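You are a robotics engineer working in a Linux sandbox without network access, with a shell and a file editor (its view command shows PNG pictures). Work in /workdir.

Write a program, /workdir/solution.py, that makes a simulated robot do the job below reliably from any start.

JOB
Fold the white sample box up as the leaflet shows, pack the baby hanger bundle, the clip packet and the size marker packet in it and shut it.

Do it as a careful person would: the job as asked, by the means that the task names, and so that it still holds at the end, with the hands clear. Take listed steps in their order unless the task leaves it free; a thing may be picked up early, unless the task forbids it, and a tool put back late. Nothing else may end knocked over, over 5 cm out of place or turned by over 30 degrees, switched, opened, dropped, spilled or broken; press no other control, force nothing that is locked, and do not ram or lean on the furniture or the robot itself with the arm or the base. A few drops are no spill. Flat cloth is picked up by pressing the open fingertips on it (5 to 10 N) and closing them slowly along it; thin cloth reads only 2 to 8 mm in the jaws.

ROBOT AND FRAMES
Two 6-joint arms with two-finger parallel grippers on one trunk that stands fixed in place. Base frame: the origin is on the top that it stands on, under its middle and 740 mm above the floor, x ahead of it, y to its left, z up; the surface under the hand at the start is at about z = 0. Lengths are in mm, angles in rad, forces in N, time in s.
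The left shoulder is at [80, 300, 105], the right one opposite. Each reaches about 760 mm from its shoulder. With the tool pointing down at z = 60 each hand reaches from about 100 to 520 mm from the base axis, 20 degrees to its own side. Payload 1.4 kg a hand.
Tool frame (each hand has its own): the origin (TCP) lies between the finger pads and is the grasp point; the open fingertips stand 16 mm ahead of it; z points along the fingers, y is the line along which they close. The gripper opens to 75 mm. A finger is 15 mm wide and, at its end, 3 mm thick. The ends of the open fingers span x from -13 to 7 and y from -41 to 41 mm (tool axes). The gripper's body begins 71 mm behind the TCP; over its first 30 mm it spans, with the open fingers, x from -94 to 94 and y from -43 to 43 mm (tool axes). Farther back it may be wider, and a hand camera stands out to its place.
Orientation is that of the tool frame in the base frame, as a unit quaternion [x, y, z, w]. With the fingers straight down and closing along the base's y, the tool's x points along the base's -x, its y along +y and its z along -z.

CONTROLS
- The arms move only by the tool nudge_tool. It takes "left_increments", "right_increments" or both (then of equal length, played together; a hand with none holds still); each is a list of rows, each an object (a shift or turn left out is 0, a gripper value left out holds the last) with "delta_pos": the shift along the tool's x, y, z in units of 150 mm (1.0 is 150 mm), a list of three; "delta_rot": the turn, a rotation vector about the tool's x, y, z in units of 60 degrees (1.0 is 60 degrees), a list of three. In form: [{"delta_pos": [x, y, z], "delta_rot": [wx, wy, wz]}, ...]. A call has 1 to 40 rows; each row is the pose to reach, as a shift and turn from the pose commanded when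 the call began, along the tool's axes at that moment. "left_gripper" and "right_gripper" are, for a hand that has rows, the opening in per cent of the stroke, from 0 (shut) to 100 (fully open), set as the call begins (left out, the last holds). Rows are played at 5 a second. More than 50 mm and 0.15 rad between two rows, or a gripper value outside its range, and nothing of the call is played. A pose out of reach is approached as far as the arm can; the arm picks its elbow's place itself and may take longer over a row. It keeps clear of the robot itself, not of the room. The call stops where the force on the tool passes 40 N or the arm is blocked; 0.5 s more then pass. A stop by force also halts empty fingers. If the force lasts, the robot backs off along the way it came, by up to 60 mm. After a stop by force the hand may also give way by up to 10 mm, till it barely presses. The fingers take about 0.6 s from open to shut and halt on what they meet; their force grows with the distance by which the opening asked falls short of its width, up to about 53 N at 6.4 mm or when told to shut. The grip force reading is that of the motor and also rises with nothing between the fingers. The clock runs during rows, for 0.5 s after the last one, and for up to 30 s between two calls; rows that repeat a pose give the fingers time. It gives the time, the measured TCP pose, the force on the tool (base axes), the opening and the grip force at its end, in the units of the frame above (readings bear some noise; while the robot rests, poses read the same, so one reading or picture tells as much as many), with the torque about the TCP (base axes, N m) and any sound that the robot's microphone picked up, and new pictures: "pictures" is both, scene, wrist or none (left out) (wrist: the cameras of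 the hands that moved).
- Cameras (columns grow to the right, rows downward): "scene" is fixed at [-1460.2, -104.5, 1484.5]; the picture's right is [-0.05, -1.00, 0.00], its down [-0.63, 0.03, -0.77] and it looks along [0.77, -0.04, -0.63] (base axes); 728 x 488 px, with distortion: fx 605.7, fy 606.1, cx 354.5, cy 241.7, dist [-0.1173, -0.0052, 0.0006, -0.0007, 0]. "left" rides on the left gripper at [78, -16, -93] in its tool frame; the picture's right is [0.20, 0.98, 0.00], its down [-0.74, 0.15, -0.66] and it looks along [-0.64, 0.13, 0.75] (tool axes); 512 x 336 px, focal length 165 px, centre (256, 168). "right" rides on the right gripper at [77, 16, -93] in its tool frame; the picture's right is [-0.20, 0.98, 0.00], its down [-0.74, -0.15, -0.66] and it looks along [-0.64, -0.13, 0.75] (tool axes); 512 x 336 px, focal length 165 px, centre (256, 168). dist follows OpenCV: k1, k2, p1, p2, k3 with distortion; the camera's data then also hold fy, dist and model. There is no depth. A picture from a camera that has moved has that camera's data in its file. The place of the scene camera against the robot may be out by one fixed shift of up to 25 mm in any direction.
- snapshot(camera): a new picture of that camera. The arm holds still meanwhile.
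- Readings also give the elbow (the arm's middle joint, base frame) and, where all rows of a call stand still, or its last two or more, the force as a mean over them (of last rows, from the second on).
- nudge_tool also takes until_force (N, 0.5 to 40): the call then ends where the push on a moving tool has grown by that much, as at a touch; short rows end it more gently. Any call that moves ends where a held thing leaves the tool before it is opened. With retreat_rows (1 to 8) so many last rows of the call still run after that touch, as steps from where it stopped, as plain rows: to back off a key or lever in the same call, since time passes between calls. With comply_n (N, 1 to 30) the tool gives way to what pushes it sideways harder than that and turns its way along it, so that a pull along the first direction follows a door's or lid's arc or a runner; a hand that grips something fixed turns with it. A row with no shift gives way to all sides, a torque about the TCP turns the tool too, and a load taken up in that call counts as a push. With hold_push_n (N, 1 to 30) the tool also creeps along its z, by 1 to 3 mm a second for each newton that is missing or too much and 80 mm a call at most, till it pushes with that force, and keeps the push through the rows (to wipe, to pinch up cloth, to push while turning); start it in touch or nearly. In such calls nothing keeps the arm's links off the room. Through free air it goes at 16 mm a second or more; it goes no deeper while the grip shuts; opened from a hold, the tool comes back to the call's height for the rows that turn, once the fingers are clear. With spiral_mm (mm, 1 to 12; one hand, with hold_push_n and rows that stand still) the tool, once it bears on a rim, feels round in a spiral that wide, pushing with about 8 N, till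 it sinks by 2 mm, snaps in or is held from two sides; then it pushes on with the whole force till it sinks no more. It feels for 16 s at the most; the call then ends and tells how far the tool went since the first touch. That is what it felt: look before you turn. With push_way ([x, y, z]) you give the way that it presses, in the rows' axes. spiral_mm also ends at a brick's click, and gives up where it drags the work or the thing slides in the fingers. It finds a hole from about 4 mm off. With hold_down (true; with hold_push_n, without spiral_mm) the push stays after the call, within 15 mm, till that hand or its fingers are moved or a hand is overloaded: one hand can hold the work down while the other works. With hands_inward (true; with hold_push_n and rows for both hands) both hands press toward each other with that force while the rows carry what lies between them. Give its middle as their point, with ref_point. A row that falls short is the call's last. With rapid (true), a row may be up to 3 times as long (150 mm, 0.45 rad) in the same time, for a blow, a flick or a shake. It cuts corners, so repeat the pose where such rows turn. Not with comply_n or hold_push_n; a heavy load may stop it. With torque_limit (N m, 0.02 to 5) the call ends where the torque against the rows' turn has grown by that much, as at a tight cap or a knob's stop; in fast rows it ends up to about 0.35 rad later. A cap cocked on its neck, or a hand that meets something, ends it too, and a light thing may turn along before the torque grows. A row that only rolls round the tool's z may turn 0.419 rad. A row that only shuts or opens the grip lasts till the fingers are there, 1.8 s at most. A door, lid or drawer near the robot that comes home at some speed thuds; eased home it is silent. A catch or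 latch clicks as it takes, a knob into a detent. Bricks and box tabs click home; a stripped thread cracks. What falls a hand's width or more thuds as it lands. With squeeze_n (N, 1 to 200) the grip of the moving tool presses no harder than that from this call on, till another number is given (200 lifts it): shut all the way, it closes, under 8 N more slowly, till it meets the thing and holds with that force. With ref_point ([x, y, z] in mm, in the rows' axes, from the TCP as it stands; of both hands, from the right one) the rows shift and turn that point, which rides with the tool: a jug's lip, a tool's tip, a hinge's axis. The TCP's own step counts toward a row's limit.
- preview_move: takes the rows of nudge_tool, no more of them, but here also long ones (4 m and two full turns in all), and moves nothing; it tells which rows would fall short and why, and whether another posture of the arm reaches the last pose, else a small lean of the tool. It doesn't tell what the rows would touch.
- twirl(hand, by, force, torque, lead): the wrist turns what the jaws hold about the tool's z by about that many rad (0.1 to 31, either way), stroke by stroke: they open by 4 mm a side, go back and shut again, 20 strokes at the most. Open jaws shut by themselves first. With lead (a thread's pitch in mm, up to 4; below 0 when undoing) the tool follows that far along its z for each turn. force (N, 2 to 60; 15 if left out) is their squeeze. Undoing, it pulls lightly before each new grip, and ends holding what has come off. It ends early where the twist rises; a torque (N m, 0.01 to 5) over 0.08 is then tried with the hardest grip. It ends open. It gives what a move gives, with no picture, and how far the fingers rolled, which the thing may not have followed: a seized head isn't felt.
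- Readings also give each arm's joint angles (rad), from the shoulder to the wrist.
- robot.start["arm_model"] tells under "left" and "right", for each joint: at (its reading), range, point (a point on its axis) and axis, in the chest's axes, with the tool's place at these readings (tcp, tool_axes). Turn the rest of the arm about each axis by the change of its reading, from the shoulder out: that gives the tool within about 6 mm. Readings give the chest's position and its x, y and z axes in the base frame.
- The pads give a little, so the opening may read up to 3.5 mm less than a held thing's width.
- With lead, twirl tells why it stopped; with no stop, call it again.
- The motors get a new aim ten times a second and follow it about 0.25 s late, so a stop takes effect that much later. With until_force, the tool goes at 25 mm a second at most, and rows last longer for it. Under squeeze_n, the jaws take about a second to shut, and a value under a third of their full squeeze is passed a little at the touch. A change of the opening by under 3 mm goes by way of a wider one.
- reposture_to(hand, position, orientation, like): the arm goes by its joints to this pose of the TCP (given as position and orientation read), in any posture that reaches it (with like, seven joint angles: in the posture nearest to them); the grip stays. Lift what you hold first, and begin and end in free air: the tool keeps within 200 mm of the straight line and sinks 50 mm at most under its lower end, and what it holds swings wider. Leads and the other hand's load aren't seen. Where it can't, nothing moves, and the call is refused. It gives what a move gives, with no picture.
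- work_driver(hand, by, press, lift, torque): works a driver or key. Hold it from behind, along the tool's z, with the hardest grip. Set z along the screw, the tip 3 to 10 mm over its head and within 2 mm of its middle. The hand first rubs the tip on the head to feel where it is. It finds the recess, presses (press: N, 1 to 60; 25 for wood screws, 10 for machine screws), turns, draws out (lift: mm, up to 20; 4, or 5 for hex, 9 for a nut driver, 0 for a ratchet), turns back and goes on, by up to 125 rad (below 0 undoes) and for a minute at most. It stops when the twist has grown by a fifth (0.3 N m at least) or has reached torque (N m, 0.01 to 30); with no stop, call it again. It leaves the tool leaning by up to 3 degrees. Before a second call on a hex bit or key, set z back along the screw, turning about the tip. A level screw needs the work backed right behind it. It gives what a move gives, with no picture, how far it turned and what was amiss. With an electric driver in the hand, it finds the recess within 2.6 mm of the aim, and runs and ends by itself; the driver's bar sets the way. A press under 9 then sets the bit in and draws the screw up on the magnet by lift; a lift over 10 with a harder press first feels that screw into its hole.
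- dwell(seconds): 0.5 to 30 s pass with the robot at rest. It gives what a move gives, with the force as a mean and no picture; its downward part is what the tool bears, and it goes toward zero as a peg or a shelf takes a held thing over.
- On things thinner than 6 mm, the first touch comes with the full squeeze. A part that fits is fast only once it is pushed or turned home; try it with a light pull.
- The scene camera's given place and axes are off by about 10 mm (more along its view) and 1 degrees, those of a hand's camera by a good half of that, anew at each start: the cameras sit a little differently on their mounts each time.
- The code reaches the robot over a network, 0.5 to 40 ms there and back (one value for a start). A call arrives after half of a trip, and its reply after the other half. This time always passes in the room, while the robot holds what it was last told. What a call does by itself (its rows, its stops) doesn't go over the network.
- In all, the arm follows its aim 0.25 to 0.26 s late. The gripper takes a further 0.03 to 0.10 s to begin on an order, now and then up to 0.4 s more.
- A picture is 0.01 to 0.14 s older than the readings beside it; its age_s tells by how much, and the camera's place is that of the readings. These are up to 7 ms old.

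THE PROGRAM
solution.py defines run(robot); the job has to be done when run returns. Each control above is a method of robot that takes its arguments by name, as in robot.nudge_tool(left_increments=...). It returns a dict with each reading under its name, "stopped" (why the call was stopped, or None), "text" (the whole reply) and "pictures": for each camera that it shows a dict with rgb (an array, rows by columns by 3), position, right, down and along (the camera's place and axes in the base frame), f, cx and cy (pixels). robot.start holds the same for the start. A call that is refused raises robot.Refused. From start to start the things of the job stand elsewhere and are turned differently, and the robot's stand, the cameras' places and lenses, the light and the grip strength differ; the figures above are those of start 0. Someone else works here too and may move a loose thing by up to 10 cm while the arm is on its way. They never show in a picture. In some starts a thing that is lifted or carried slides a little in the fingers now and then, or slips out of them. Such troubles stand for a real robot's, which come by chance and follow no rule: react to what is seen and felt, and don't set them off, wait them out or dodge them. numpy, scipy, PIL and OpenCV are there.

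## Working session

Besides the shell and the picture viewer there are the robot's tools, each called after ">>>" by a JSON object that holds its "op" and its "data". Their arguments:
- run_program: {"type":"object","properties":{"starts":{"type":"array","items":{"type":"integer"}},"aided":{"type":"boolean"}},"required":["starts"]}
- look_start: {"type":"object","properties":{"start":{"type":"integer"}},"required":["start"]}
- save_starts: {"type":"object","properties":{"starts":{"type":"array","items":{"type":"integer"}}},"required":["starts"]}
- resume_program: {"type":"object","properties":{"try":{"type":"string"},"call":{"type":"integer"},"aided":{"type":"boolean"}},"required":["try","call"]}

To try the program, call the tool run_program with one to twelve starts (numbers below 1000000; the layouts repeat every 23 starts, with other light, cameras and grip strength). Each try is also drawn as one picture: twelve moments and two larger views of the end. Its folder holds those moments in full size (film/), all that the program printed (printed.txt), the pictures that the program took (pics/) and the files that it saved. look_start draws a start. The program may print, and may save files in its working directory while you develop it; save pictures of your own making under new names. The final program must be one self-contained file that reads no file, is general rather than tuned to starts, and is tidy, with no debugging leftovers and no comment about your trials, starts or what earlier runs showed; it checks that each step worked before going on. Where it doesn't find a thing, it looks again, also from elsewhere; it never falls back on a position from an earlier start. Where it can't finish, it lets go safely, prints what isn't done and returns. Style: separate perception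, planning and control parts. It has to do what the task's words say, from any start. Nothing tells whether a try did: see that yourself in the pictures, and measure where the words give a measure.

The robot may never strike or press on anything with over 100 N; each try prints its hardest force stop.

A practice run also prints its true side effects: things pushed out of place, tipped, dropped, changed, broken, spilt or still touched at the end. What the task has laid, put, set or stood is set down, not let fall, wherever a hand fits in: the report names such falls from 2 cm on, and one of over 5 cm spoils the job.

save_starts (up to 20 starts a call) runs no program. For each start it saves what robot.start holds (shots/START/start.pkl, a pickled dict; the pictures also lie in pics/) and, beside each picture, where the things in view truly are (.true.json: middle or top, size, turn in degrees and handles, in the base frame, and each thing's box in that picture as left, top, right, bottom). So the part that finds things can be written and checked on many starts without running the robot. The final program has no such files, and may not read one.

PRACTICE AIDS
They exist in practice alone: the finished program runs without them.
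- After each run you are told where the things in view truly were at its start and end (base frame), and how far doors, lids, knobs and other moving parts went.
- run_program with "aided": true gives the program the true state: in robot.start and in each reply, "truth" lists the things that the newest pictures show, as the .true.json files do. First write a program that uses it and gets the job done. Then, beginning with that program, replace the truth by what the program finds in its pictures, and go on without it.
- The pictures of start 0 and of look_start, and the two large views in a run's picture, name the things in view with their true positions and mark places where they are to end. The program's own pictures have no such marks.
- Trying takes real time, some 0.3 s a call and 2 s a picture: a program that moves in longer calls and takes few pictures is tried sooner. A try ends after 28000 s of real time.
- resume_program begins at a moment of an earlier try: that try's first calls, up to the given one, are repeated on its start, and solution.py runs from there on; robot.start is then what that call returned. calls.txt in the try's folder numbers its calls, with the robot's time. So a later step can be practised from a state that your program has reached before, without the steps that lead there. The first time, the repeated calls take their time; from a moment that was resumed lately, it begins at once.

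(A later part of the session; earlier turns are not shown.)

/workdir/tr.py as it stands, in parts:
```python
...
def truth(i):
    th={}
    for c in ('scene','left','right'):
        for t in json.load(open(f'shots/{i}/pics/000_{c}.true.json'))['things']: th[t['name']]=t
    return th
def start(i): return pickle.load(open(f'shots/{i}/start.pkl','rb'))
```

```bash
cd /workdir; ls; ls exp runs; wc -l exp/*.py *.py
```

```text
__pycache__
a1.py
a2.py
a3.py
a4.py
a5.py
a6.py
exp
mk.sh
mont.py
pics
pv.py
runs
shots
solution.py
src
start0
topv.py
tr.py
v
exp:
core.py
e1.py
e2.py
e3.py

runs:
002_start1
004_start12
005_start12
006_start12
007_start12
008_start12
009_start12
010_start12
011_start12
012_start12
012_start13
012_start35
013_start12
  111 exp/core.py
   23 exp/e1.py
   12 exp/e2.py
   17 exp/e3.py
   14 a1.py
   57 a2.py
   42 a3.py
   19 a4.py
   11 a5.py
   13 a6.py
   14 mont.py
    8 pv.py
  128 solution.py
   21 topv.py
    7 tr.py
  497 total
```

```bash
cd /workdir; cat exp/core.py; cat exp/e3.py; cat exp/e1.py
```

```text
import numpy as np, pickle, time
from scipy.spatial.transform import Rotation as Rot
np.set_printoptions(suppress=True,precision=1,linewidth=200)
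rad=np.radians; deg=np.degrees
def rot(axis,a):
    axis=np.asarray(axis,float); return Rot.from_rotvec(axis/np.linalg.norm(axis)*a).as_matrix()
def pose(R=np.eye(3),p=(0,0,0)):
    T=np.eye(4);T[:3,:3]=R;T[:3,3]=p;return T
def inv(T): return pose(T[:3,:3].T,-T[:3,:3].T@T[:3,3])
def shift(x=0,y=0,z=0): return pose(p=(x,y,z))
def turn(axis,a,at=(0,0,0)):
    R=rot(axis,a);at=np.asarray(at,float);return pose(R,at-R@at)
def app(T,P): return np.asarray(P,float)@T[:3,:3].T+T[:3,3]
def rv(R): return Rot.from_matrix(R).as_rotvec()
X,Y,Z=np.eye(3)
DOWN=np.diag([-1.,1,-1])
def between(A,B,t): return pose(A[:3,:3]@Rot.from_rotvec(rv(A[:3,:3].T@B[:3,:3])*t).as_matrix(),A[:3,3]*(1-t)+B[:3,3]*t)
def ik(side,T):
    """j1 yaw, j2, j3, j4 pitch, j5 (0 straight), j6"""
    R=T[:3,:3];w=app(T,(-45,0,-165.6))-(60,300 if side=='left' else -300,105)
    a=np.arctan2(w[1],w[0]);r=np.hypot(w[0],w[1])-20
    Q=rot(Z,-a)@R;z=Q[:,2]
    j5=np.arcsin(np.clip(z[1],-1,1));ph=np.arctan2(z[0],z[2])%(2*np.pi)
    if ph>1.75*np.pi: ph-=2*np.pi
    xr=np.array([np.cos(ph),0,-np.sin(ph)]);j6=np.arctan2(Q[:,0]@np.cross(z,xr),Q[:,0]@xr)
    u,v=r-74.3*np.sin(ph),w[2]-74.3*np.cos(ph);d=np.hypot(u,v)
    c=(d*d-264**2-252.3**2)/(2*264*252.3)
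    if abs(c)>1: return None
    e=np.arccos(c);j2=np.arctan2(u,v)-np.arctan2(252.3*np.sin(e),264+252.3*np.cos(e));j3=e+0.2402
    return np.array([a,j2,j3,ph-j2-j3,j5,j6])
LO=np.array([-2.58,-1.535,0.45,-1.535,-1.535,-2.059]);HI=np.array([2.58,2.059,3.054,1.535,1.535,2.059])
def margin(side,T):
    q=ik(side,T); return -9 if q is None else np.minimum(q-LO,HI-q).min()
def fk(h,q):
    T=shift(60,300 if h=='left' else -300,105)
    for M,ax,a in zip((np.eye(4),shift(20),shift(z=264),shift(-60,0,245),shift(z=74.3),np.eye(4)),(Z,Y,Y,Y,-X,Z),q): T=T@M@pose(rot(ax,a))
    return T@shift(45,0,165.6)
DQ={'right':rad([-0.2,-1.4,2.2,-2.6,-0.9,2.9]),'left':np.zeros(6)}
BAND=rad([0.35,0.9,0.95,0.85,0.75,0.75])
class Rig:
    def __init__(s,robot):
        s.robot=robot;s.read(robot.start)
        if 'left_position' not in robot.start: s.read(robot.dwell(seconds=0.5))
        s.cmd={h:s.meas[h].copy() for h in ('left','right')};s.log=[];s.n=0
    def read(s,r):
        s.r=r
        if 'left_position' in r:
            s.meas={h:pose(Rot.from_quat(r[h+'_orientation']).as_matrix(),r[h+'_position']) for h in ('left','right')};s.last=r
        if r.get('truth'): s.th={t['name'].replace('white sample box','').strip() or 'box':t for t in r['truth']}
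    def rows(s,h,ways,v,w):
        out=[];A=s.cmd[h]
        for B in ways:
            n=max(1,int(np.ceil(max(np.linalg.norm(B[:3,3]-A[:3,3])/(v/5),np.linalg.norm(rv(A[:3,:3].T@B[:3,:3]))/(w/5))-1e-6)))
            out+=[between(A,B,(k+1)/n) for k in range(n)];A=B
        return out
    def play(s,rows,grip={},**kw):
        N=max(len(v) for v in rows.values());rows={h:v+[v[-1]]*(N-len(v)) for h,v in rows.items()}
        pics=kw.pop('pictures',None)
        for i in range(0,N,40):
            a=dict(kw)
            if pics and i+40>=N: a['pictures']=pics
            for h,v in rows.items():
                I=inv(s.cmd[h]);a[h+'_increments']=[{'delta_pos':((I@T)[:3,3]/150).tolist(),'delta_rot':(rv((I@T)[:3,:3])/rad(60)).tolist()} for T in v[i:i+40]]
                if grip.get(h) is not None: a[h+'_gripper']=float(np.clip(grip[h]/0.75,0,100))
            r=s.robot.nudge_tool(**a);s.read(r);s.n+=1
            short=[k for k in r if 'out of reach' in k]
            for h,v in rows.items():
                if r['stopped'] or short or 'hold_push_n' in kw or 'comply_n' in kw: s.cmd[h]=s.meas[h].copy()
                else: s.cmd[h]=v[i:i+40][-1].copy()
            if short: print('  SHORT',r[short[0]][:150])
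            if r['stopped']:
                if 'as much as was asked' not in r['stopped']: print('  STOP',r['stopped'][:200])
                break
        for l in r['text'].split('\n'):
            if 'sound' in l or 'heard' in l or 'click' in l: print('  SOUND',l)
        return r
    def go(s,h,ways,grip=None,v=150,w=0.7,hold=0,**kw):
        if isinstance(ways,np.ndarray): ways=[ways]
        rows=s.rows(h,ways,v,w);return s.play({h:rows+[rows[-1]]*hold},{h:grip},**kw)
    def true(s,h): return fk(h,ik(h,s.meas[h])+DQ[h])
    def mv(s,h,ways,grip=None,v=150,w=0.7,hold=1,**kw):
        if isinstance(ways,np.ndarray): ways=[ways]
        if not hasattr(s,'aim'): s.aim={};s.ff={}
        A=s.aim.get(h,s.true(h));keep=s.cmd[h];s.cmd[h]=A;rows=s.rows(h,ways,v,w*.85);s.cmd[h]=keep
        q0=ik(h,A);f=s.ff.get(h,np.zeros(6));out=[]
        for T in rows:
            q=ik(h,T);f=np.clip(f+3*(q-q0),-BAND,BAND);q0=q;out.append(fk(h,q-DQ[h]+f))
            if margin(h,out[-1])<0: print('  LIMIT',deg(q))
        s.aim[h]=rows[-1];s.ff[h]=f
        r=s.go(h,out,grip,v=249,w=.74,hold=hold,**kw)
        if r['stopped']: s.aim[h]=s.true(h);s.ff[h]=0*f
        return r
    def tell(s,tag,h='right'):
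        T=s.true(h);e=inv(s.aim[h])@T;b=s.th.get('box',{});Bi=inv(s.box())
        ang=' '.join(''.join(w[0] for w in n.split())+f"={t['now']:.0f}" for n,t in s.th.items() if 'now' in t and abs(t['now'])>1.5)
        print(f"{tag} tip{app(Bi@T,(0,0,16)).round()} e{(Bi[:3,:3]@(T[:3,3]-s.aim[h][:3,3])).round()} {deg(np.linalg.norm(rv(e[:3,:3]))):.0f}d F{(Bi[:3,:3]@s.last[h+'_ft_force']).round()} g{s.last[h+'_grip_width']:.0f}/{s.last[h+'_grip_force']:.0f} {[int(v) for v in b.get('centre',[])]}{b.get('yaw'):.0f} t{b.get('tilt')} {ang}".replace('. ',' ').replace('.]',']'))
    def posture(s,h,T):
        r=s.robot.reposture_to(hand=h,position=T[:3,3].tolist(),orientation=Rot.from_matrix(T[:3,:3]).as_quat().tolist());s.read(r);s.n+=1;s.cmd[h]=T.copy()
        if r['stopped']: print('  STOP',r['stopped'])
    def snap(s,cam,tag=None):
        r=s.robot.snapshot(camera=cam);s.read(r);s.n+=1;s.keep(tag);return r['pictures'][cam]
    def keep(s,tag=None):
        s.log.append(dict(tag=tag,pics=s.r.get('pictures'),truth=getattr(s,'th',None),meas=dict(s.meas),last={k:v for k,v in s.last.items() if k not in('pictures','truth')}))
        pickle.dump(s.log,open('log.pkl','wb'))
    def box(s):
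        b=s.th['box'];return pose(rot(Z,rad(b['yaw'])),(*b['centre'][:2],0))
    def say(s,tag,h='right'):
        e=inv(s.cmd[h])@s.meas[h];b=s.th.get('box',{})
        ang={''.join(w[0] for w in n.split()):round(t['now']) for n,t in s.th.items() if 'now' in t and abs(t['now'])>0.5}
        print(f"{s.n} {tag} p{s.meas[h][:3,3]} e{s.meas[h][:3,3]-s.cmd[h][:3,3]} {deg(np.linalg.norm(rv(e[:3,:3]))):.1f}d F{np.array(s.last[h+'_ft_force']).round()} g{s.last[h+'_grip_width']}/{s.last[h+'_grip_force']:.0f} box{[int(v) for v in b.get('centre',[])]}{b.get('yaw')} t{b.get('tilt')} {ang}")
TIP=shift(z=-16)
def run(robot):
    g=Rig(robot);h='right';g.snap('scene')
    def at(th,r,n=0): return B@shift(-111.5,0,1.5)@turn(Y,rad(th-90))@shift(-n,0,r)@pose(rot(Z,-np.pi/2)@DOWN)@TIP
    for th in (70,90,110,130,145):
        B=g.box();now=g.th['left side']['now'];t0=max(33,now);out=-B[:3,0]
        if now<30:
            A=shift(z=-4)@at(t0,34)
            g.mv(h,shift(*(out*45+Z*20))@A,grip=24,squeeze_n=200);g.mv(h,shift(*(out*45))@A);g.tell('low')
            g.mv(h,A,v=40);g.tell('in');g.mv(h,at(t0,25),v=40);g.tell('in')
        else:
            g.mv(h,at(t0,25),w=.4);g.tell('in')
        g.mv(h,at(t0,25),grip=0,hold=4);g.tell('shut')
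        for t in np.linspace(t0,th,4)[1:]:
            g.mv(h,at(t,23),w=0.4);g.tell(f'at {t:.0f}')
        g.mv(h,[at(u,25) for u in np.linspace(th,th-35,4)[1:]],w=0.4,hold=1);g.tell('back')
        g.mv(h,g.aim[h],grip=24,hold=2,pictures='both');g.tell('open')
        g.read(robot.dwell(seconds=4));g.tell('wait')
def run(robot):
    g=Rig(robot);h='right'
    for lean,press,sq in ((-3.5,25,12),(-3.5,35,20)):
        B=g.box()
        cands=[B[:3,:3]@rot(Z,a)@DOWN for a in (np.pi/2,-np.pi/2)]
        c=app(B,(-131,0,40));R=max(cands,key=lambda R:margin(h,pose(R,c)))
        yb=B[:3,1]
        T=turn(yb,rad(lean),c)@pose(R,c)@TIP
        g.go(h,T,grip=75,hold=3,squeeze_n=200)
        g.go(h,shift(z=-70)@T,v=25,until_force=5)
        inner=app(g.meas[h],(0,0,16))+B[:3,0]*37.5
        g.go(h,shift(z=-press)@g.cmd[h],hold=2);g.say('press')
        g.go(h,g.cmd[h],grip=0,squeeze_n=sq,hold=5,pictures='wrist');g.say('close');g.keep()
        ok=True
        for a in range(12):
            i2=inner-Z*press
            g.go(h,turn(yb,rad(3),inner-Z*press*0)@shift(z=press)@g.cmd[h] if 0 else shift(z=-press)@turn(yb,rad(3),inner)@shift(z=press)@g.cmd[h],w=0.2);g.say('roll')
            if g.last[h+'_grip_width']<45: ok=False;break
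        g.snap('right','rolled');g.snap('scene','rolled')
        g.go(h,g.cmd[h],grip=75,hold=2);g.say('open')
        g.go(h,shift(z=60)@g.cmd[h],hold=2);g.say('up')
        if ok: break
    robot.dwell(seconds=3);g.snap('scene','closed');g.say('wait')
```

View /workdir/start0/pics/000_scene.png

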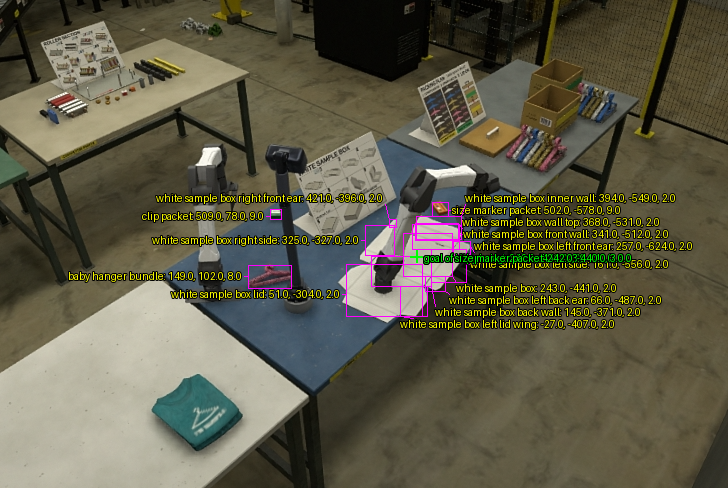

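```bash
cd /workdir; ls -la src v pics | head -80; cat mk.sh pv.py mont.py tr.py topv.py; cat a3.py; cat a4.py
```

```text
pics:
total 8
drwxr-xr-x  2 agent agent 4096 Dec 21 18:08 .
drwxr-xr-x 10 agent agent 4096 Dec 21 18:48 ..

src:
total 8
drwxr-xr-x  2 agent agent 4096 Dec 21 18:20 .
drwxr-xr-x 10 agent agent 4096 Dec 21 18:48 ..

v:
total 2908
drwxr-xr-x  2 agent agent    4096 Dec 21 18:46 .
drwxr-xr-x 10 agent agent    4096 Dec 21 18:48 ..
-rw-r--r--  1 agent agent  225455 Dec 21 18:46 012_start12.pkl
-rw-r--r--  1 agent agent  224615 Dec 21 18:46 012_start13.pkl
-rw-r--r--  1 agent agent  229823 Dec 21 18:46 012_start35.pkl
-rw-r--r--  1 agent agent  824635 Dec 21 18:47 a.png
-rw-r--r--  1 agent agent 1454070 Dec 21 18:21 b.png
#!/bin/bash
cat "$@" > /workdir/solution.py; python3 -m py_compile /workdir/solution.py
import sys,glob,os
from mont import mont
# pv.py run cols width [pattern...]
d=sorted(glob.glob(f'runs/{int(sys.argv[1]):03d}_*'))[0] if sys.argv[1]!='l' else max(glob.glob('runs/*'),key=lambda s:int(s.split('/')[1].split('_')[0]))
fs=[]
for p in sys.argv[4:] or ['*']: fs+=sorted(glob.glob(f'{d}/pics/{p}.png'))
if len(sys.argv)<=4: fs=[f for f in fs if '/000_' not in f]
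print(d,len(fs));mont(fs,'v/a.png',int(sys.argv[2]),int(sys.argv[3]) or None)
import sys,cv2,numpy as np
def mont(files,out,cols=3,w=None,labels=None):
    ims=[cv2.imread(f) if isinstance(f,str) else f for f in files]
    if w: ims=[cv2.resize(i,(w,int(i.shape[0]*w/i.shape[1])),interpolation=cv2.INTER_AREA if w<i.shape[1] else cv2.INTER_CUBIC) for i in ims]
    H=max(i.shape[0] for i in ims);W=max(i.shape[1] for i in ims)
    rows=(len(ims)+cols-1)//cols
    o=np.zeros((rows*H,cols*W,3),np.uint8)
    for k,i in enumerate(ims):
        r,c=divmod(k,cols);o[r*H:r*H+i.shape[0],c*W:c*W+i.shape[1]]=i
        l=labels[k] if labels else (files[k].split('/')[-1] if isinstance(files[k],str) else str(k))
        cv2.putText(o,l,(c*W+4,r*H+14),0,0.5,(0,255,255),1)
    cv2.imwrite(out,o)
if __name__=='__main__':
    mont(sys.argv[4:],sys.argv[1],int(sys.argv[2]),int(sys.argv[3]) or None)
import json,pickle,numpy as np
def truth(i):
    th={}
    for c in ('scene','left','right'):
        for t in json.load(open(f'shots/{i}/pics/000_{c}.true.json'))['things']: th[t['name']]=t
    return th
def start(i): return pickle.load(open(f'shots/{i}/start.pkl','rb'))
import numpy as np,cv2
from tr import *
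def proj(p,P):
    d=P-np.array(p['position']);z=d@np.array(p['along']);x=d@np.array(p['right'])/z;y=d@np.array(p['down'])/z
    k=p.get('dist',[0]*5);r2=x*x+y*y;s=1+k[0]*r2+k[1]*r2*r2
    bad=(z<=0)|(r2>(1.2 if 'dist' in p else 99))
    u=np.stack([p['f']*x*s+p['cx'],p.get('fy',p['f'])*y*s+p['cy']],-1);u[bad]=-9
    return u
def top(p,x0=-300,x1=1000,y0=-1000,y1=600,s=2.,z=0):
    X,Y=np.meshgrid(np.arange(x1,x0,-s),np.arange(y1,y0,-s),indexing='ij')
    u=proj(p,np.stack([X,Y,0*X+z],-1)).astype(np.float32)
    return cv2.remap(p['rgb'][...,::-1],u[...,0],u[...,1],cv2.INTER_CUBIC)
if __name__=='__main__':
    from mont import mont
    ims=[];L=[2,24,26,32,34,39,15,10,29]
    for i in L:
        im=top(start(i)['pictures']['scene'],s=2.5)
        for x in range(-200,1000,200): cv2.line(im,(0,int((1000-x)/2.5)),(999,int((1000-x)/2.5)),(0,255,0) if x==0 else (0,90,0))
        for y in range(-800,600,200): cv2.line(im,(int((600-y)/2.5),0),(int((600-y)/2.5),999),(0,255,0) if y==0 else (0,90,0))
        ims.append(im)
    mont(ims,'v/a.png',3,None,[str(i) for i in L])
import pickle,cv2,sys
sys.path.insert(0,'exp');from core import *
from scipy.optimize import least_squares
from scipy.ndimage import map_coordinates
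V=np.array([[0,-212.8],[44,-212.8],[47,-215.7],[78,-215.7],[81,-212.8],[106.3,-212.8],[109.3,-150.1],[114.3,-148.4],[158,-148.4],[168,-128.3],[168,-88.2],[169.9,-88.2],[169.9,88.2],[168,88.2],[168,128.3],[158,148.4],[114.3,148.4],[107.9,155.9],[121.2,159.5],[135.8,173.5],[147.6,191.6],[157.4,211.2],[157.4,297.1],[106.6,317.1],[102.3,324.7],[90.8,373.1],[0,373.1]])
segs=[(i,i+1) for i in range(len(V)-1) if i not in(1,3,6,10,12,16,23)]
P=[];N=[]
for i,j in segs:
    n=max(2,int(np.linalg.norm(V[i]-V[j])/4));d=(V[j]-V[i])/np.linalg.norm(V[j]-V[i])
    for s in(1,-1):
        for t in (np.arange(n)+1)/(n+1): p=V[i]*(1-t)+V[j]*t;P.append((p[0]*s,p[1],3));N.append((d[1]*s,-d[0],0))
P=np.array(P);N=np.array(N);f=164.8
def pr(C,P):
    q=app(inv(C),P);return q[:,:2]/q[:,2:]*f+(255.5,167.5),q[:,2]
def d6(x): return pose(Rot.from_rotvec(x[:3]/200).as_matrix(),x[3:6])
def match(C,im,rng):
    u,z=pr(C,P);tt=pr(C,P+np.cross(N,Z))[0]-u;n=np.c_[tt[:,1],-tt[:,0]];n/=np.linalg.norm(n,axis=1)[:,None]
    n*=np.sign(((pr(C,P+N)[0]-u)*n).sum(1))[:,None]
    ss=np.arange(-rng-2,rng+2.01,.25);q=u[:,None]+ss[None,:,None]*n[:,None]
    gr=map_coordinates(im.mean(2),[q[...,1],q[...,0]],order=3,cval=0);bl=map_coordinates(im[...,2]-im[...,0],[q[...,1],q[...,0]],order=1)
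    G=gr[:,4:-12]-gr[:,12:-4];m=G.argmax(1);r=np.arange(len(u))
    ok=(z>20)&(G.max(1)>30)&(bl[r,m+16]>8)&(u[:,0]>5)&(u[:,0]<505)&(u[:,1]>5)&(u[:,1]<330)
    return P[ok],u[ok]+ss[m+8][ok,None]*n[ok],n[ok]
def fk(h,q,frames=False):
    T=shift(60,300 if h=='left' else -300,105);F=[]
    for M,ax,a in ((np.eye(4),Z,q[0]),(shift(20),Y,q[1]),(shift(z=264),Y,q[2]),(shift(-60,0,245),Y,q[3]),(shift(z=74.3),-X,q[4]),(np.eye(4),Z,q[5])):
        T=T@M;F.append((T[:3,3].copy(),T[:3,:3]@ax));T=T@pose(rot(ax,a))
    T=T@shift(45,0,165.6)
    return (T,F) if frames else T
if __name__=='__main__':
  for run in ('012_start12','012_start13','012_start35'):
    L=pickle.load(open(f'runs/{run}/log.pkl','rb'))[:26];b=L[0]['truth']['box'];B=pose(rot(Z,rad(b['yaw'])),(*b['centre'][:2],0))
    D=[]
    for e in L:
        p=e['pics']['right'];C0=pose(Rot.from_matrix(np.stack([p['right'],p['down'],p['along']],1)).as_matrix(),p['position']);C=inv(B)@C0;im=p['rgb'].astype(float)
        for rng in (18,12,8,5,3,2):
            p3,u,n=match(C,im,rng)
            r=least_squares(lambda x:np.r_[((pr(C@d6(x),p3)[0]-u)*n).sum(1),x*.05],np.zeros(6),loss='soft_l1',f_scale=.3,max_nfev=20);C=C@d6(r.x)
        sd=np.sqrt(np.diag(np.linalg.inv(r.jac.T@r.jac)))*.3
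        q=ik('right',e['meas']['right']);D.append(dict(q=q,C=B@C,M=inv(e['meas']['right'])@C0,sd=sd,n=len(u),qc=ik('right',e.get('cmd',e['meas']['right'])),qj=e['last']['right_joint angles'],obs=(p3,u,n),B=B,res=np.median(abs(r.fun[:-6]))))
    print(run,[(d['n'],round(d['sd'].max(),1),round(d['res'],2)) for d in D].__repr__().replace('np.float64',''));pickle.dump(D,open(f'v/{run}.pkl','wb'))
    print(np.abs(fk('right',D[0]['q'])-L[0]['meas']['right']).max(), np.array([d['M'][:3,3] for d in D]).std(0))
from a3 import *
for run in ('012_start12','012_start13','012_start35'):
    D=[d for d in pickle.load(open(f'v/{run}.pkl','rb')) if d['sd'].max()<1.2 and d['res']<.2];M=D[len(D)//2]['M']
    def grav(q):
        T,F=fk('right',q,True);ms=[(1.47,(F[1][0]+F[2][0])/2),(1.,(F[2][0]+F[3][0])/2),(.47,F[4][0]),(.4,F[4][0]),(.6,app(T,(-45,0,-90)))]
        return np.array([sum(np.cross((c-p)/1e3,(0,0,-9.81*m))@a for k,(m,c) in enumerate(ms) if k>=j-1) for j,(p,a) in enumerate(F)])
    G=[grav(d['q']) for d in D]
    for mode in range(4):
        def err(x):
            o=[]
            for d,g in zip(D,G):
                q=d['q']+rad(x[:6])
                if mode>=1: q=q+rad(x[12:18])*g
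                if mode>=2: q=q+rad(x[18:24])*np.tanh((d['qc']-d['q'])/.002)
                if mode>=3: q=q+rad(x[24:30])*np.tanh(g/.05)
                T=fk('right',q);Tt=d['C']@inv(M@d6(x[6:12]));o.append(np.r_[Tt[:3,3]-T[:3,3],rv(Tt[:3,:3]@T[:3,:3].T)*120])
            return np.array(o)
        r=least_squares(lambda x:np.r_[err(x).ravel(),x*.2],np.zeros(30),loss='soft_l1')
        e=err(r.x);print(run,len(D),mode,'rms',np.sqrt((e**2).mean(0)).round(1),'|',r.x[:6],r.x[6:12],(r.x[12:12+6*mode]).round(2).tolist())
```

```bash
cd /workdir; python3 -c "
from tr import *
import json
t=truth(12)
print(json.dumps(t)[:6000])
"; cat runs/013_start12/printed.txt | tail -50
```

```text
{"white sample box": {"name": "white sample box", "centre": [320.0, -315.0, 2.0], "size": [223.0, 183.0, 3.0], "yaw": 53.0, "tilt": 0, "foot_top_z": [0.0, 3.0], "box": [77, 0, 352, 141]}, "baby hanger bundle": {"name": "baby hanger bundle", "centre": [210.0, 102.0, 8.0], "size": [180.0, 89.0, 17.0], "yaw": 49.0, "tilt": 0, "foot_top_z": [0.0, 17.0]}, "white sample box inside": {"name": "white sample box inside", "top": [319.0, -314.0, 3.0], "size": [196.0, 146.0], "yaw": 53.0}, "clip packet": {"name": "clip packet", "centre": [310.0, 314.0, 9.0], "size": [85.0, 45.0, 17.0], "yaw": -21.0, "tilt": 0, "foot_top_z": [0.0, 17.0]}, "size marker packet": {"name": "size marker packet", "centre": [537.0, -549.0, 9.0], "size": [70.0, 40.0, 17.0], "yaw": -139.0, "tilt": 0, "foot_top_z": [0.0, 17.0], "box": [124, 187, 163, 212]}, "white sample box right side": {"name": "white sample box right side", "centre": [405.0, -203.0, 2.0], "moves": "turns", "axis": [0.8, -0.6, 0.0], "pivot": [388.0, -226.0, 2.0], "now": 0.0, "shut_open": [90.0, 0.0], "box": [273, 0, 421, 150]}, "white sample box front wall": {"name":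 "white sample box front wall", "centre": [417.0, -388.0, 2.0], "moves": "turns", "axis": [-0.6, -0.8, 0.0], "pivot": [394.0, -371.0, 2.0], "now": -0.0, "shut_open": [90.0, 0.0], "box": [92, 75, 272, 169]}, "white sample box right front ear": {"name": "white sample box right front ear", "centre": [499.0, -274.0, 2.0], "handles": [[514.0, -291.0, 2.0]], "moves": "turns", "axis": [-0.6, -0.8, 0.0], "pivot": [476.0, -256.0, 2.0], "now": -0.0, "shut_open": [90.0, 0.0], "box": [258, 140, 303, 175]}, "white sample box wall top": {"name": "white sample box wall top", "centre": [443.0, -408.0, 2.0], "moves": "turns", "axis": [-0.6, -0.8, 0.0], "pivot": [440.0, -406.0, 2.0], "now": -0.0, "shut_open": [90.0, 0.0], "box": [105, 121, 254, 170]}, "white sample box inner wall": {"name": "white sample box inner wall", "centre": [468.0, -427.0, 2.0], "handles": [[485.0, -439.0, 2.0]], "moves": "turns", "axis": [-0.6, -0.8, 0.0], "pivot": [445.0, -410.0, 2.0], "now": -0.0, "shut_open": [90.0, 0.0], "box": [106, 125, 253, 190]}, "white sample box back wall": {"name": "white sample box back wall", "centre": [224.0, -242.0, 2.0], "moves": "turns", "axis": [0.6, 0.8, 0.0], "pivot": [247.0, -260.0, 2.0], "now": -0.0, "shut_open": [90.0, 0.0]}, "white sample box right back ear": {"name": "white sample box right back ear", "centre": [311.0, -132.0, 2.0], "handles": [[291.0, -122.0, 2.0]], "moves": "turns", "axis": [0.6, 0.8, 0.0], "pivot": [335.0, -149.0, 2.0], "now": 0.0, "shut_open": [90.0, 0.0]}, "leaflet": {"name": "leaflet", "centre": [572.0, -137.0, 133.0], "size": [420.0, 193.0, 265.0], "yaw": -34.0, "tilt": 0, "foot_top_z": [0.0, 265.0], "box": [268, 0, 512, 336]}, "white sample box left side": {"name": "white sample box left side", "centre": [236.0, -427.0, 2.0], "moves": "turns", "axis":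 [-0.8, 0.6, 0.0], "pivot": [253.0, -404.0, 2.0], "now": 0.0, "shut_open": [90.0, 0.0], "box": [5, 0, 92, 72]}, "white sample box left front ear": {"name": "white sample box left front ear", "centre": [330.0, -498.0, 2.0], "handles": [[354.0, -503.0, 2.0]], "moves": "turns", "axis": [-0.6, -0.8, 0.0], "pivot": [306.0, -481.0, 2.0], "now": -0.0, "shut_open": [90.0, 0.0], "box": [27, 47, 100, 118]}, "white sample box left back ear": {"name": "white sample box left back ear", "centre": [142.0, -356.0, 2.0], "handles": [[131.0, -334.0, 2.0]], "moves": "turns", "axis": [0.6, 0.8, 0.0], "pivot": [165.0, -375.0, 2.0], "now": 0.0, "shut_open": [90.0, 0.0]}}
  LIMIT [-73.8  33.2 103.3  86.2  42.2 -54. ]
  SHORT row 15 (row 15: joint 4 at its end (1 is at the shoulder); short by 3.0 mm and 0.035 rad)
low tip[-179    4   15] e[ 6  4 -1] 3d F[4 2 1] g24/0 [318, -317, 2]53 t0 ls=14
in tip[-141    0   17] e[-0  1  0] 2d F[-4 -4 -2] g24/0 [318, -316, 2]53 t0 ls=14
in tip[-139   -0   16] e[-1  1  0] 2d F[-5 -2 -3] g24/0 [321, -312, 2]53 t0 ls=14
shut tip[-138   -0   21] e[3 0 6] 3d F[-5 -1 -0] g2/50 [325, -311, 2]52 t0 ls=29
at 45 tip[-136    2   25] e[ 4 -1  7] 4d F[-4 -3  0] g2/50 [328, -309, 2]53 t0 ls=41
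at 58 tip[-131    2   29] e[ 6 -1  7] 4d F[-3 -3  3] g2/50 [329, -308, 2]53 t0 ls=52
at 70 tip[-126    0   32] e[ 6 -3  9] 5d F[-3 -5  4] g2/50 [329, -308, 2]53 t0 ls=64
back tip[-139    1   22] e[ 3 -4  6] 3d F[4 3 1] g2/50 [329, -312, 2]53 t0 ls=32
open tip[-139    1   23] e[ 3 -4  6] 3d F[0 0 1] g24/0 [329, -312, 2]53 t0 ls=30
wait tip[-139    1   23] e[ 3 -4  6] 3d F[-0  0 -0] g24/0 [329, -312, 2]53 t0 ls=30
in tip[-134   -3   20] e[-1 -3  4] 2d F[2 3 1] g24/0 [329, -312, 2]53 t0 ls=30
shut tip[-134   -3   20] e[-1 -3  4] 2d F[1 3 1] g2/50 [330, -312, 2]53 t0 ls=31
at 52 tip[-128   -2   25] e[ 2 -1  4] 3d F[-4 -3  0] g2/50 [332, -307, 2]53 t0 ls=48
at 71 tip[-122   -4   28] e[ 4 -2  5] 3d F[-2 -4  1] g2/51 [332, -305, 2]53 t0 ls=66
at 90 tip[-113   -4   31] e[ 5 -1  6] 4d F[-1  4  0] g2/50 [332, -304, 2]53 t0 ls=85
back tip[-128   -3   26] e[-1 -3  4] 2d F[3 4 1] g2/50 [332, -312, 2]52 t0 ls=53
open tip[-128   -3   25] e[-1 -3  3] 2d F[2 4 0] g24/0 [332, -312, 2]52 t0 ls=42
wait tip[-128   -3   26] e[-1 -3  3] 2d F[ 3  3 -0] g24/0 [332, -312, 2]52 t0 ls=42
in tip[-131   -3   20] e[-1 -3  2] 1d F[4 3 0] g24/0 [332, -312, 2]52 t0 ls=42
shut tip[-131   -3   21] e[-1 -3  2] 1d F[4 4 0] g2/50 [332, -312, 2]52 t0 ls=40
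at 64 tip[-123   -3   25] e[ 2 -1  3] 3d F[-2 -4  1] g2/50 [333, -308, 2]52 t0 ls=61
at 87 tip[-113   -4   29] e[ 2 -2  5] 3d F[-1  3 -1] g2/50 [333, -308, 2]52 t0 ls=83
at 110 tip[-104   -4   29] e[ 3 -4  6] 3d F[-1  5  2] g2/50 [334, -309, 2]52 t0 ls=106
back tip[-118   -5   28] e[-1 -5  2] 2d F[ 2 -0  2] g2/51 [333, -314, 2]51 t0 ls=73
open tip[-122   -2   27] e[-1 -4  2] 1d F[ 2 -2  2] g24/0 [335, -311, 2]52 t0 ls=59
wait tip[-123   -2   27] e[-2 -3  1] 1d F[ 1 -1  1] g24/0 [335, -310, 2]52 t0 ls=58
in tip[-127   -0   24] e[-2 -0  1] 2d F[ 2  4 -0] g24/0 [335, -310, 2]52 t0 ls=53
shut tip[-126   -1   25] e[-1 -1  2] 2d F[3 4 0] g2/50 [335, -310, 2]52 t0 ls=56
at 82 tip[-116   -2   29] e[ 1 -1  4] 3d F[-1  1 -2] g2/50 [337, -307, 2]52 t0 ls=79
at 106 tip[-105   -1   30] e[ 2 -2  6] 3d F[-2  4  1] g2/50 [337, -308, 2]52 t0 ls=102
at 130 tip[-94  -2  26] e[ 2 -3  8] 2d F[-3  2  2] g2/50 [335, -310, 2]52 t0 ls=127
back tip[-109   -3   30] e[-3 -3  3] 1d F[ 1 -4  2] g2/50 [334, -314, 2]51 t0 ls=94
open tip[-118   -3   30] e[-3 -3  3] 1d F[ 1 -3  0] g24/0 [339, -306, 2]52 t0 ls=74
wait tip[-118   -2   29] e[-3 -3  3] 1d F[ 1 -3 -0] g24/0 [339, -306, 2]52 t0 ls=73
in tip[-121   -3   28] e[-2 -3  2] 1d F[1 0 3] g24/0 [339, -306, 2]52 t0 ls=65
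shut tip[-120   -3   28] e[-1 -3  2] 2d F[-0 -2  5] g2/50 [340, -305, 2]52 t0 ls=71
at 97 tip[-109   -3   30] e[ 0 -3  6] 3d F[-2  5  0] g2/50 [340, -305, 2]52 t0 ls=94
at 121 tip[-99  -3  29] e[ 1 -3  8] 2d F[-3  3  2] g2/50 [340, -306, 2]52 t0 ls=118
  LIMIT [  1.7  39.2  97.2  86.  -39.1  55.4]
at 145 tip[-89  -4  24] e[ 1 -4 10] 4d F[-2  3  4] g2/50 [339, -308, 2]51 t0 ls=139 lfe=-4 lbe=-4
back tip[-102   -4   29] e[-6 -2  4] 1d F[ 2 -3  3] g2/50 [334, -311, 2]51 t0 ls=109
open tip[-109   -5   28] e[-5 -2  3] 2d F[ 1 -2  1] g24/1 [338, -303, 2]52 t0 ls=90
wait tip[-110   -5   28] e[-5 -2  3] 2d F[ 2 -3  0] g24/0 [338, -303, 2]52 t0 ls=90
```

```bash
cd /workdir; ls runs/013_start12 runs/013_start12/pics runs/013_start12/film; cat runs/013_start12/calls.txt | tail -5; ls shots | head -50; python3 - <<'E'
from tr import *
for i in range(23):
    t=truth(i)
    def g(n):
        if n not in t: return None
        x=t[n];return [int(x['centre'][0]),int(x['centre'][1]),int(x['yaw'])]
    s=start(i)
    print(i,'box',g('white sample box'),'leaf',g('leaflet'),'hang',g('baby hanger bundle'),'clip',g('clip packet'),'mark',g('size marker packet'),'R',np.round(s['right_position']).astype(int).tolist(),'cam',np.round(s['pictures']['scene']['position']).astype(int).tolist(), [k for k in t if 'box' not in k and k not in('leaflet','baby hanger bundle','clip packet','size marker packet')])
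E
```

```text
runs/013_start12:
calls.txt
film
film.png
log.pkl
pics
printed.txt
solution.py

runs/013_start12/film:
00_56s.png
01_57s.png
02_63s.png
03_74s.png
04_85s.png
05_91s.png
06_102s.png
07_108s.png
08_123s.png
09_135s.png
10_144s.png
11_150s.png

runs/013_start12/pics:
049_scene.json
049_scene.png
050_scene.json
050_scene.png
062_right.json
062_right.png
062_scene.json
062_scene.png
072_right.json
072_right.png
072_scene.json
072_scene.png
082_right.json
082_right.png
082_scene.json
082_scene.png
092_right.json
092_right.png
092_scene.json
092_scene.png
102_right.json
102_right.png
102_scene.json
102_scene.png
78 138.9 s nudge_tool
79 141.1 s nudge_tool
80 143.6 s nudge_tool
81 145.1 s nudge_tool
82 149.7 s dwell
0
1
10
11
12
13
14
15
16
17
18
19
2
20
21
22
23
24
25
26
27
28
29
3
30
31
32
33
34
35
36
37
38
39
4
5
6
7
8
9
0 box [243, -441, 54] leaf None hang [149, 102, 105] clip [509, 78, -92] mark [502, -578, -163] R [187, -631, 117] cam [-1460, -104, 1484] []
1 box [266, -372, 43] leaf [522, -116, -37] hang [127, 149, -178] clip [342, 316, 121] mark [582, -619, -58] R [399, -294, 121] cam [-529, -35, 701] []
2 box [309, -381, 74] leaf [586, -162, -52] hang [231, 64, 11] clip [361, 214, -122] mark [611, -510, -92] R [398, -294, 122] cam [-82, -487, 1399] []
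3 box [386, -392, 46] leaf [553, -124, -46] hang [298, 95, 16] clip [422, 191, -69] mark [543, -647, 106] R [400, -294, 121] cam [-359, -140, 794] []
4 box [302, -429, 65] leaf [469, -95, -45] hang [265, 208, 139] clip [496, 152, 27] mark [603, -385, -46] R [188, -630, 116] cam [-426, -13, 687] []
5 box [318, -479, 41] leaf None hang [278, 202, -120] clip [464, 122, -154] mark [620, -501, -106] R [187, -630, 116] cam [-532, 67, 437] []
6 box [251, -350, -144] leaf [481, -101, -44] hang [182, 35, 66] clip [315, 169, -73] mark [654, -411, 5] R [399, -294, 121] cam [-589, 25, 1023] []
7 box [316, -428, 57] leaf None hang [148, 103, -14] clip [451, 177, -97] mark [534, -635, 42] R [158, -538, 126] cam [568, -1170, 356] []
8 box [287, -386, 28] leaf [574, -195, -44] hang [228, 221, -35] clip [458, 125, -157] mark [655, -605, 91] R [399, -294, 122] cam [439, -1201, 324] []
9 box [299, -267, 37] leaf [510, -26, -45] hang [115, 161, -147] clip [369, 235, -100] mark [620, -313, -112] R [400, -293, 121] cam [-217, -124, 854] []
10 box [252, -427, 31] leaf None hang [244, 160, 177] clip [584, 19, -81] mark [509, -701, 96] R [186, -629, 117] cam [-42, -413, 1112] []
11 box [311, -372, 40] leaf [587, -103, -48] hang [199, 121, -9] clip [379, 257, 74] mark [607, -616, 117] R [399, -294, 121] cam [-647, -83, 997] []
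12 box [320, -315, 53] leaf [572, -137, -34] hang [210, 102, 49] clip [310, 314, -21] mark [537, -549, -139] R [398, -294, 122] cam [707, -1093, 349] []
13 box [295, -389, 64] leaf [517, -117, -30] hang [161, 82, 67] clip [262, 243, -54] mark [612, -472, 32] R [399, -294, 121] cam [512, -1007, 673] []
14 box [302, -446, 25] leaf None hang [217, 154, -60] clip [154, -1, -155] mark [575, -579, 110] R [187, -630, 117] cam [610, -2098, 1305] []
15 box [250, -364, 30] leaf [592, -124, -46] hang [192, 119, -97] clip [436, 196, -116] mark [452, -606, 115] R [398, -294, 121] cam [124, -673, 1412] []
16 box [275, -412, 55] leaf None hang [250, 105, 54] clip [461, 185, -64] mark [547, -655, 32] R [186, -627, 117] cam [-473, -471, 648] []
17 box [255, -413, 56] leaf None hang [251, 11, 47] clip [391, 124, -124] mark [578, -511, 41] R [187, -628, 117] cam [-411, -198, 1252] []
18 box [322, -309, 74] leaf [585, -99, -41] hang [209, 102, 174] clip [396, 238, -93] mark [615, -361, 149] R [399, -294, 122] cam [953, -1426, 1054] []
19 box [344, -405, 54] leaf [514, -50, -43] hang [90, 155, -141] clip [375, 264, -84] mark [560, -616, -87] R [398, -294, 122] cam [-655, -113, 1105] []
20 box [286, -379, 41] leaf [603, -158, -29] hang [139, 132, -159] clip [374, 86, -149] mark [676, -612, -82] R [398, -293, 122] cam [645, -998, 818] []
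21 box [300, -313, 43] leaf [530, -84, -47] hang [110, 155, 38] clip [301, 288, 57] mark [507, -499, 155] R [398, -294, 122] cam [-706, 166, 885] []
22 box [319, -384, 65] leaf [513, -141, -42] hang [278, 171, 139] clip [197, 347, -28] mark [450, -638, 173] R [399, -295, 121] cam [340, -1105, 685] []
```

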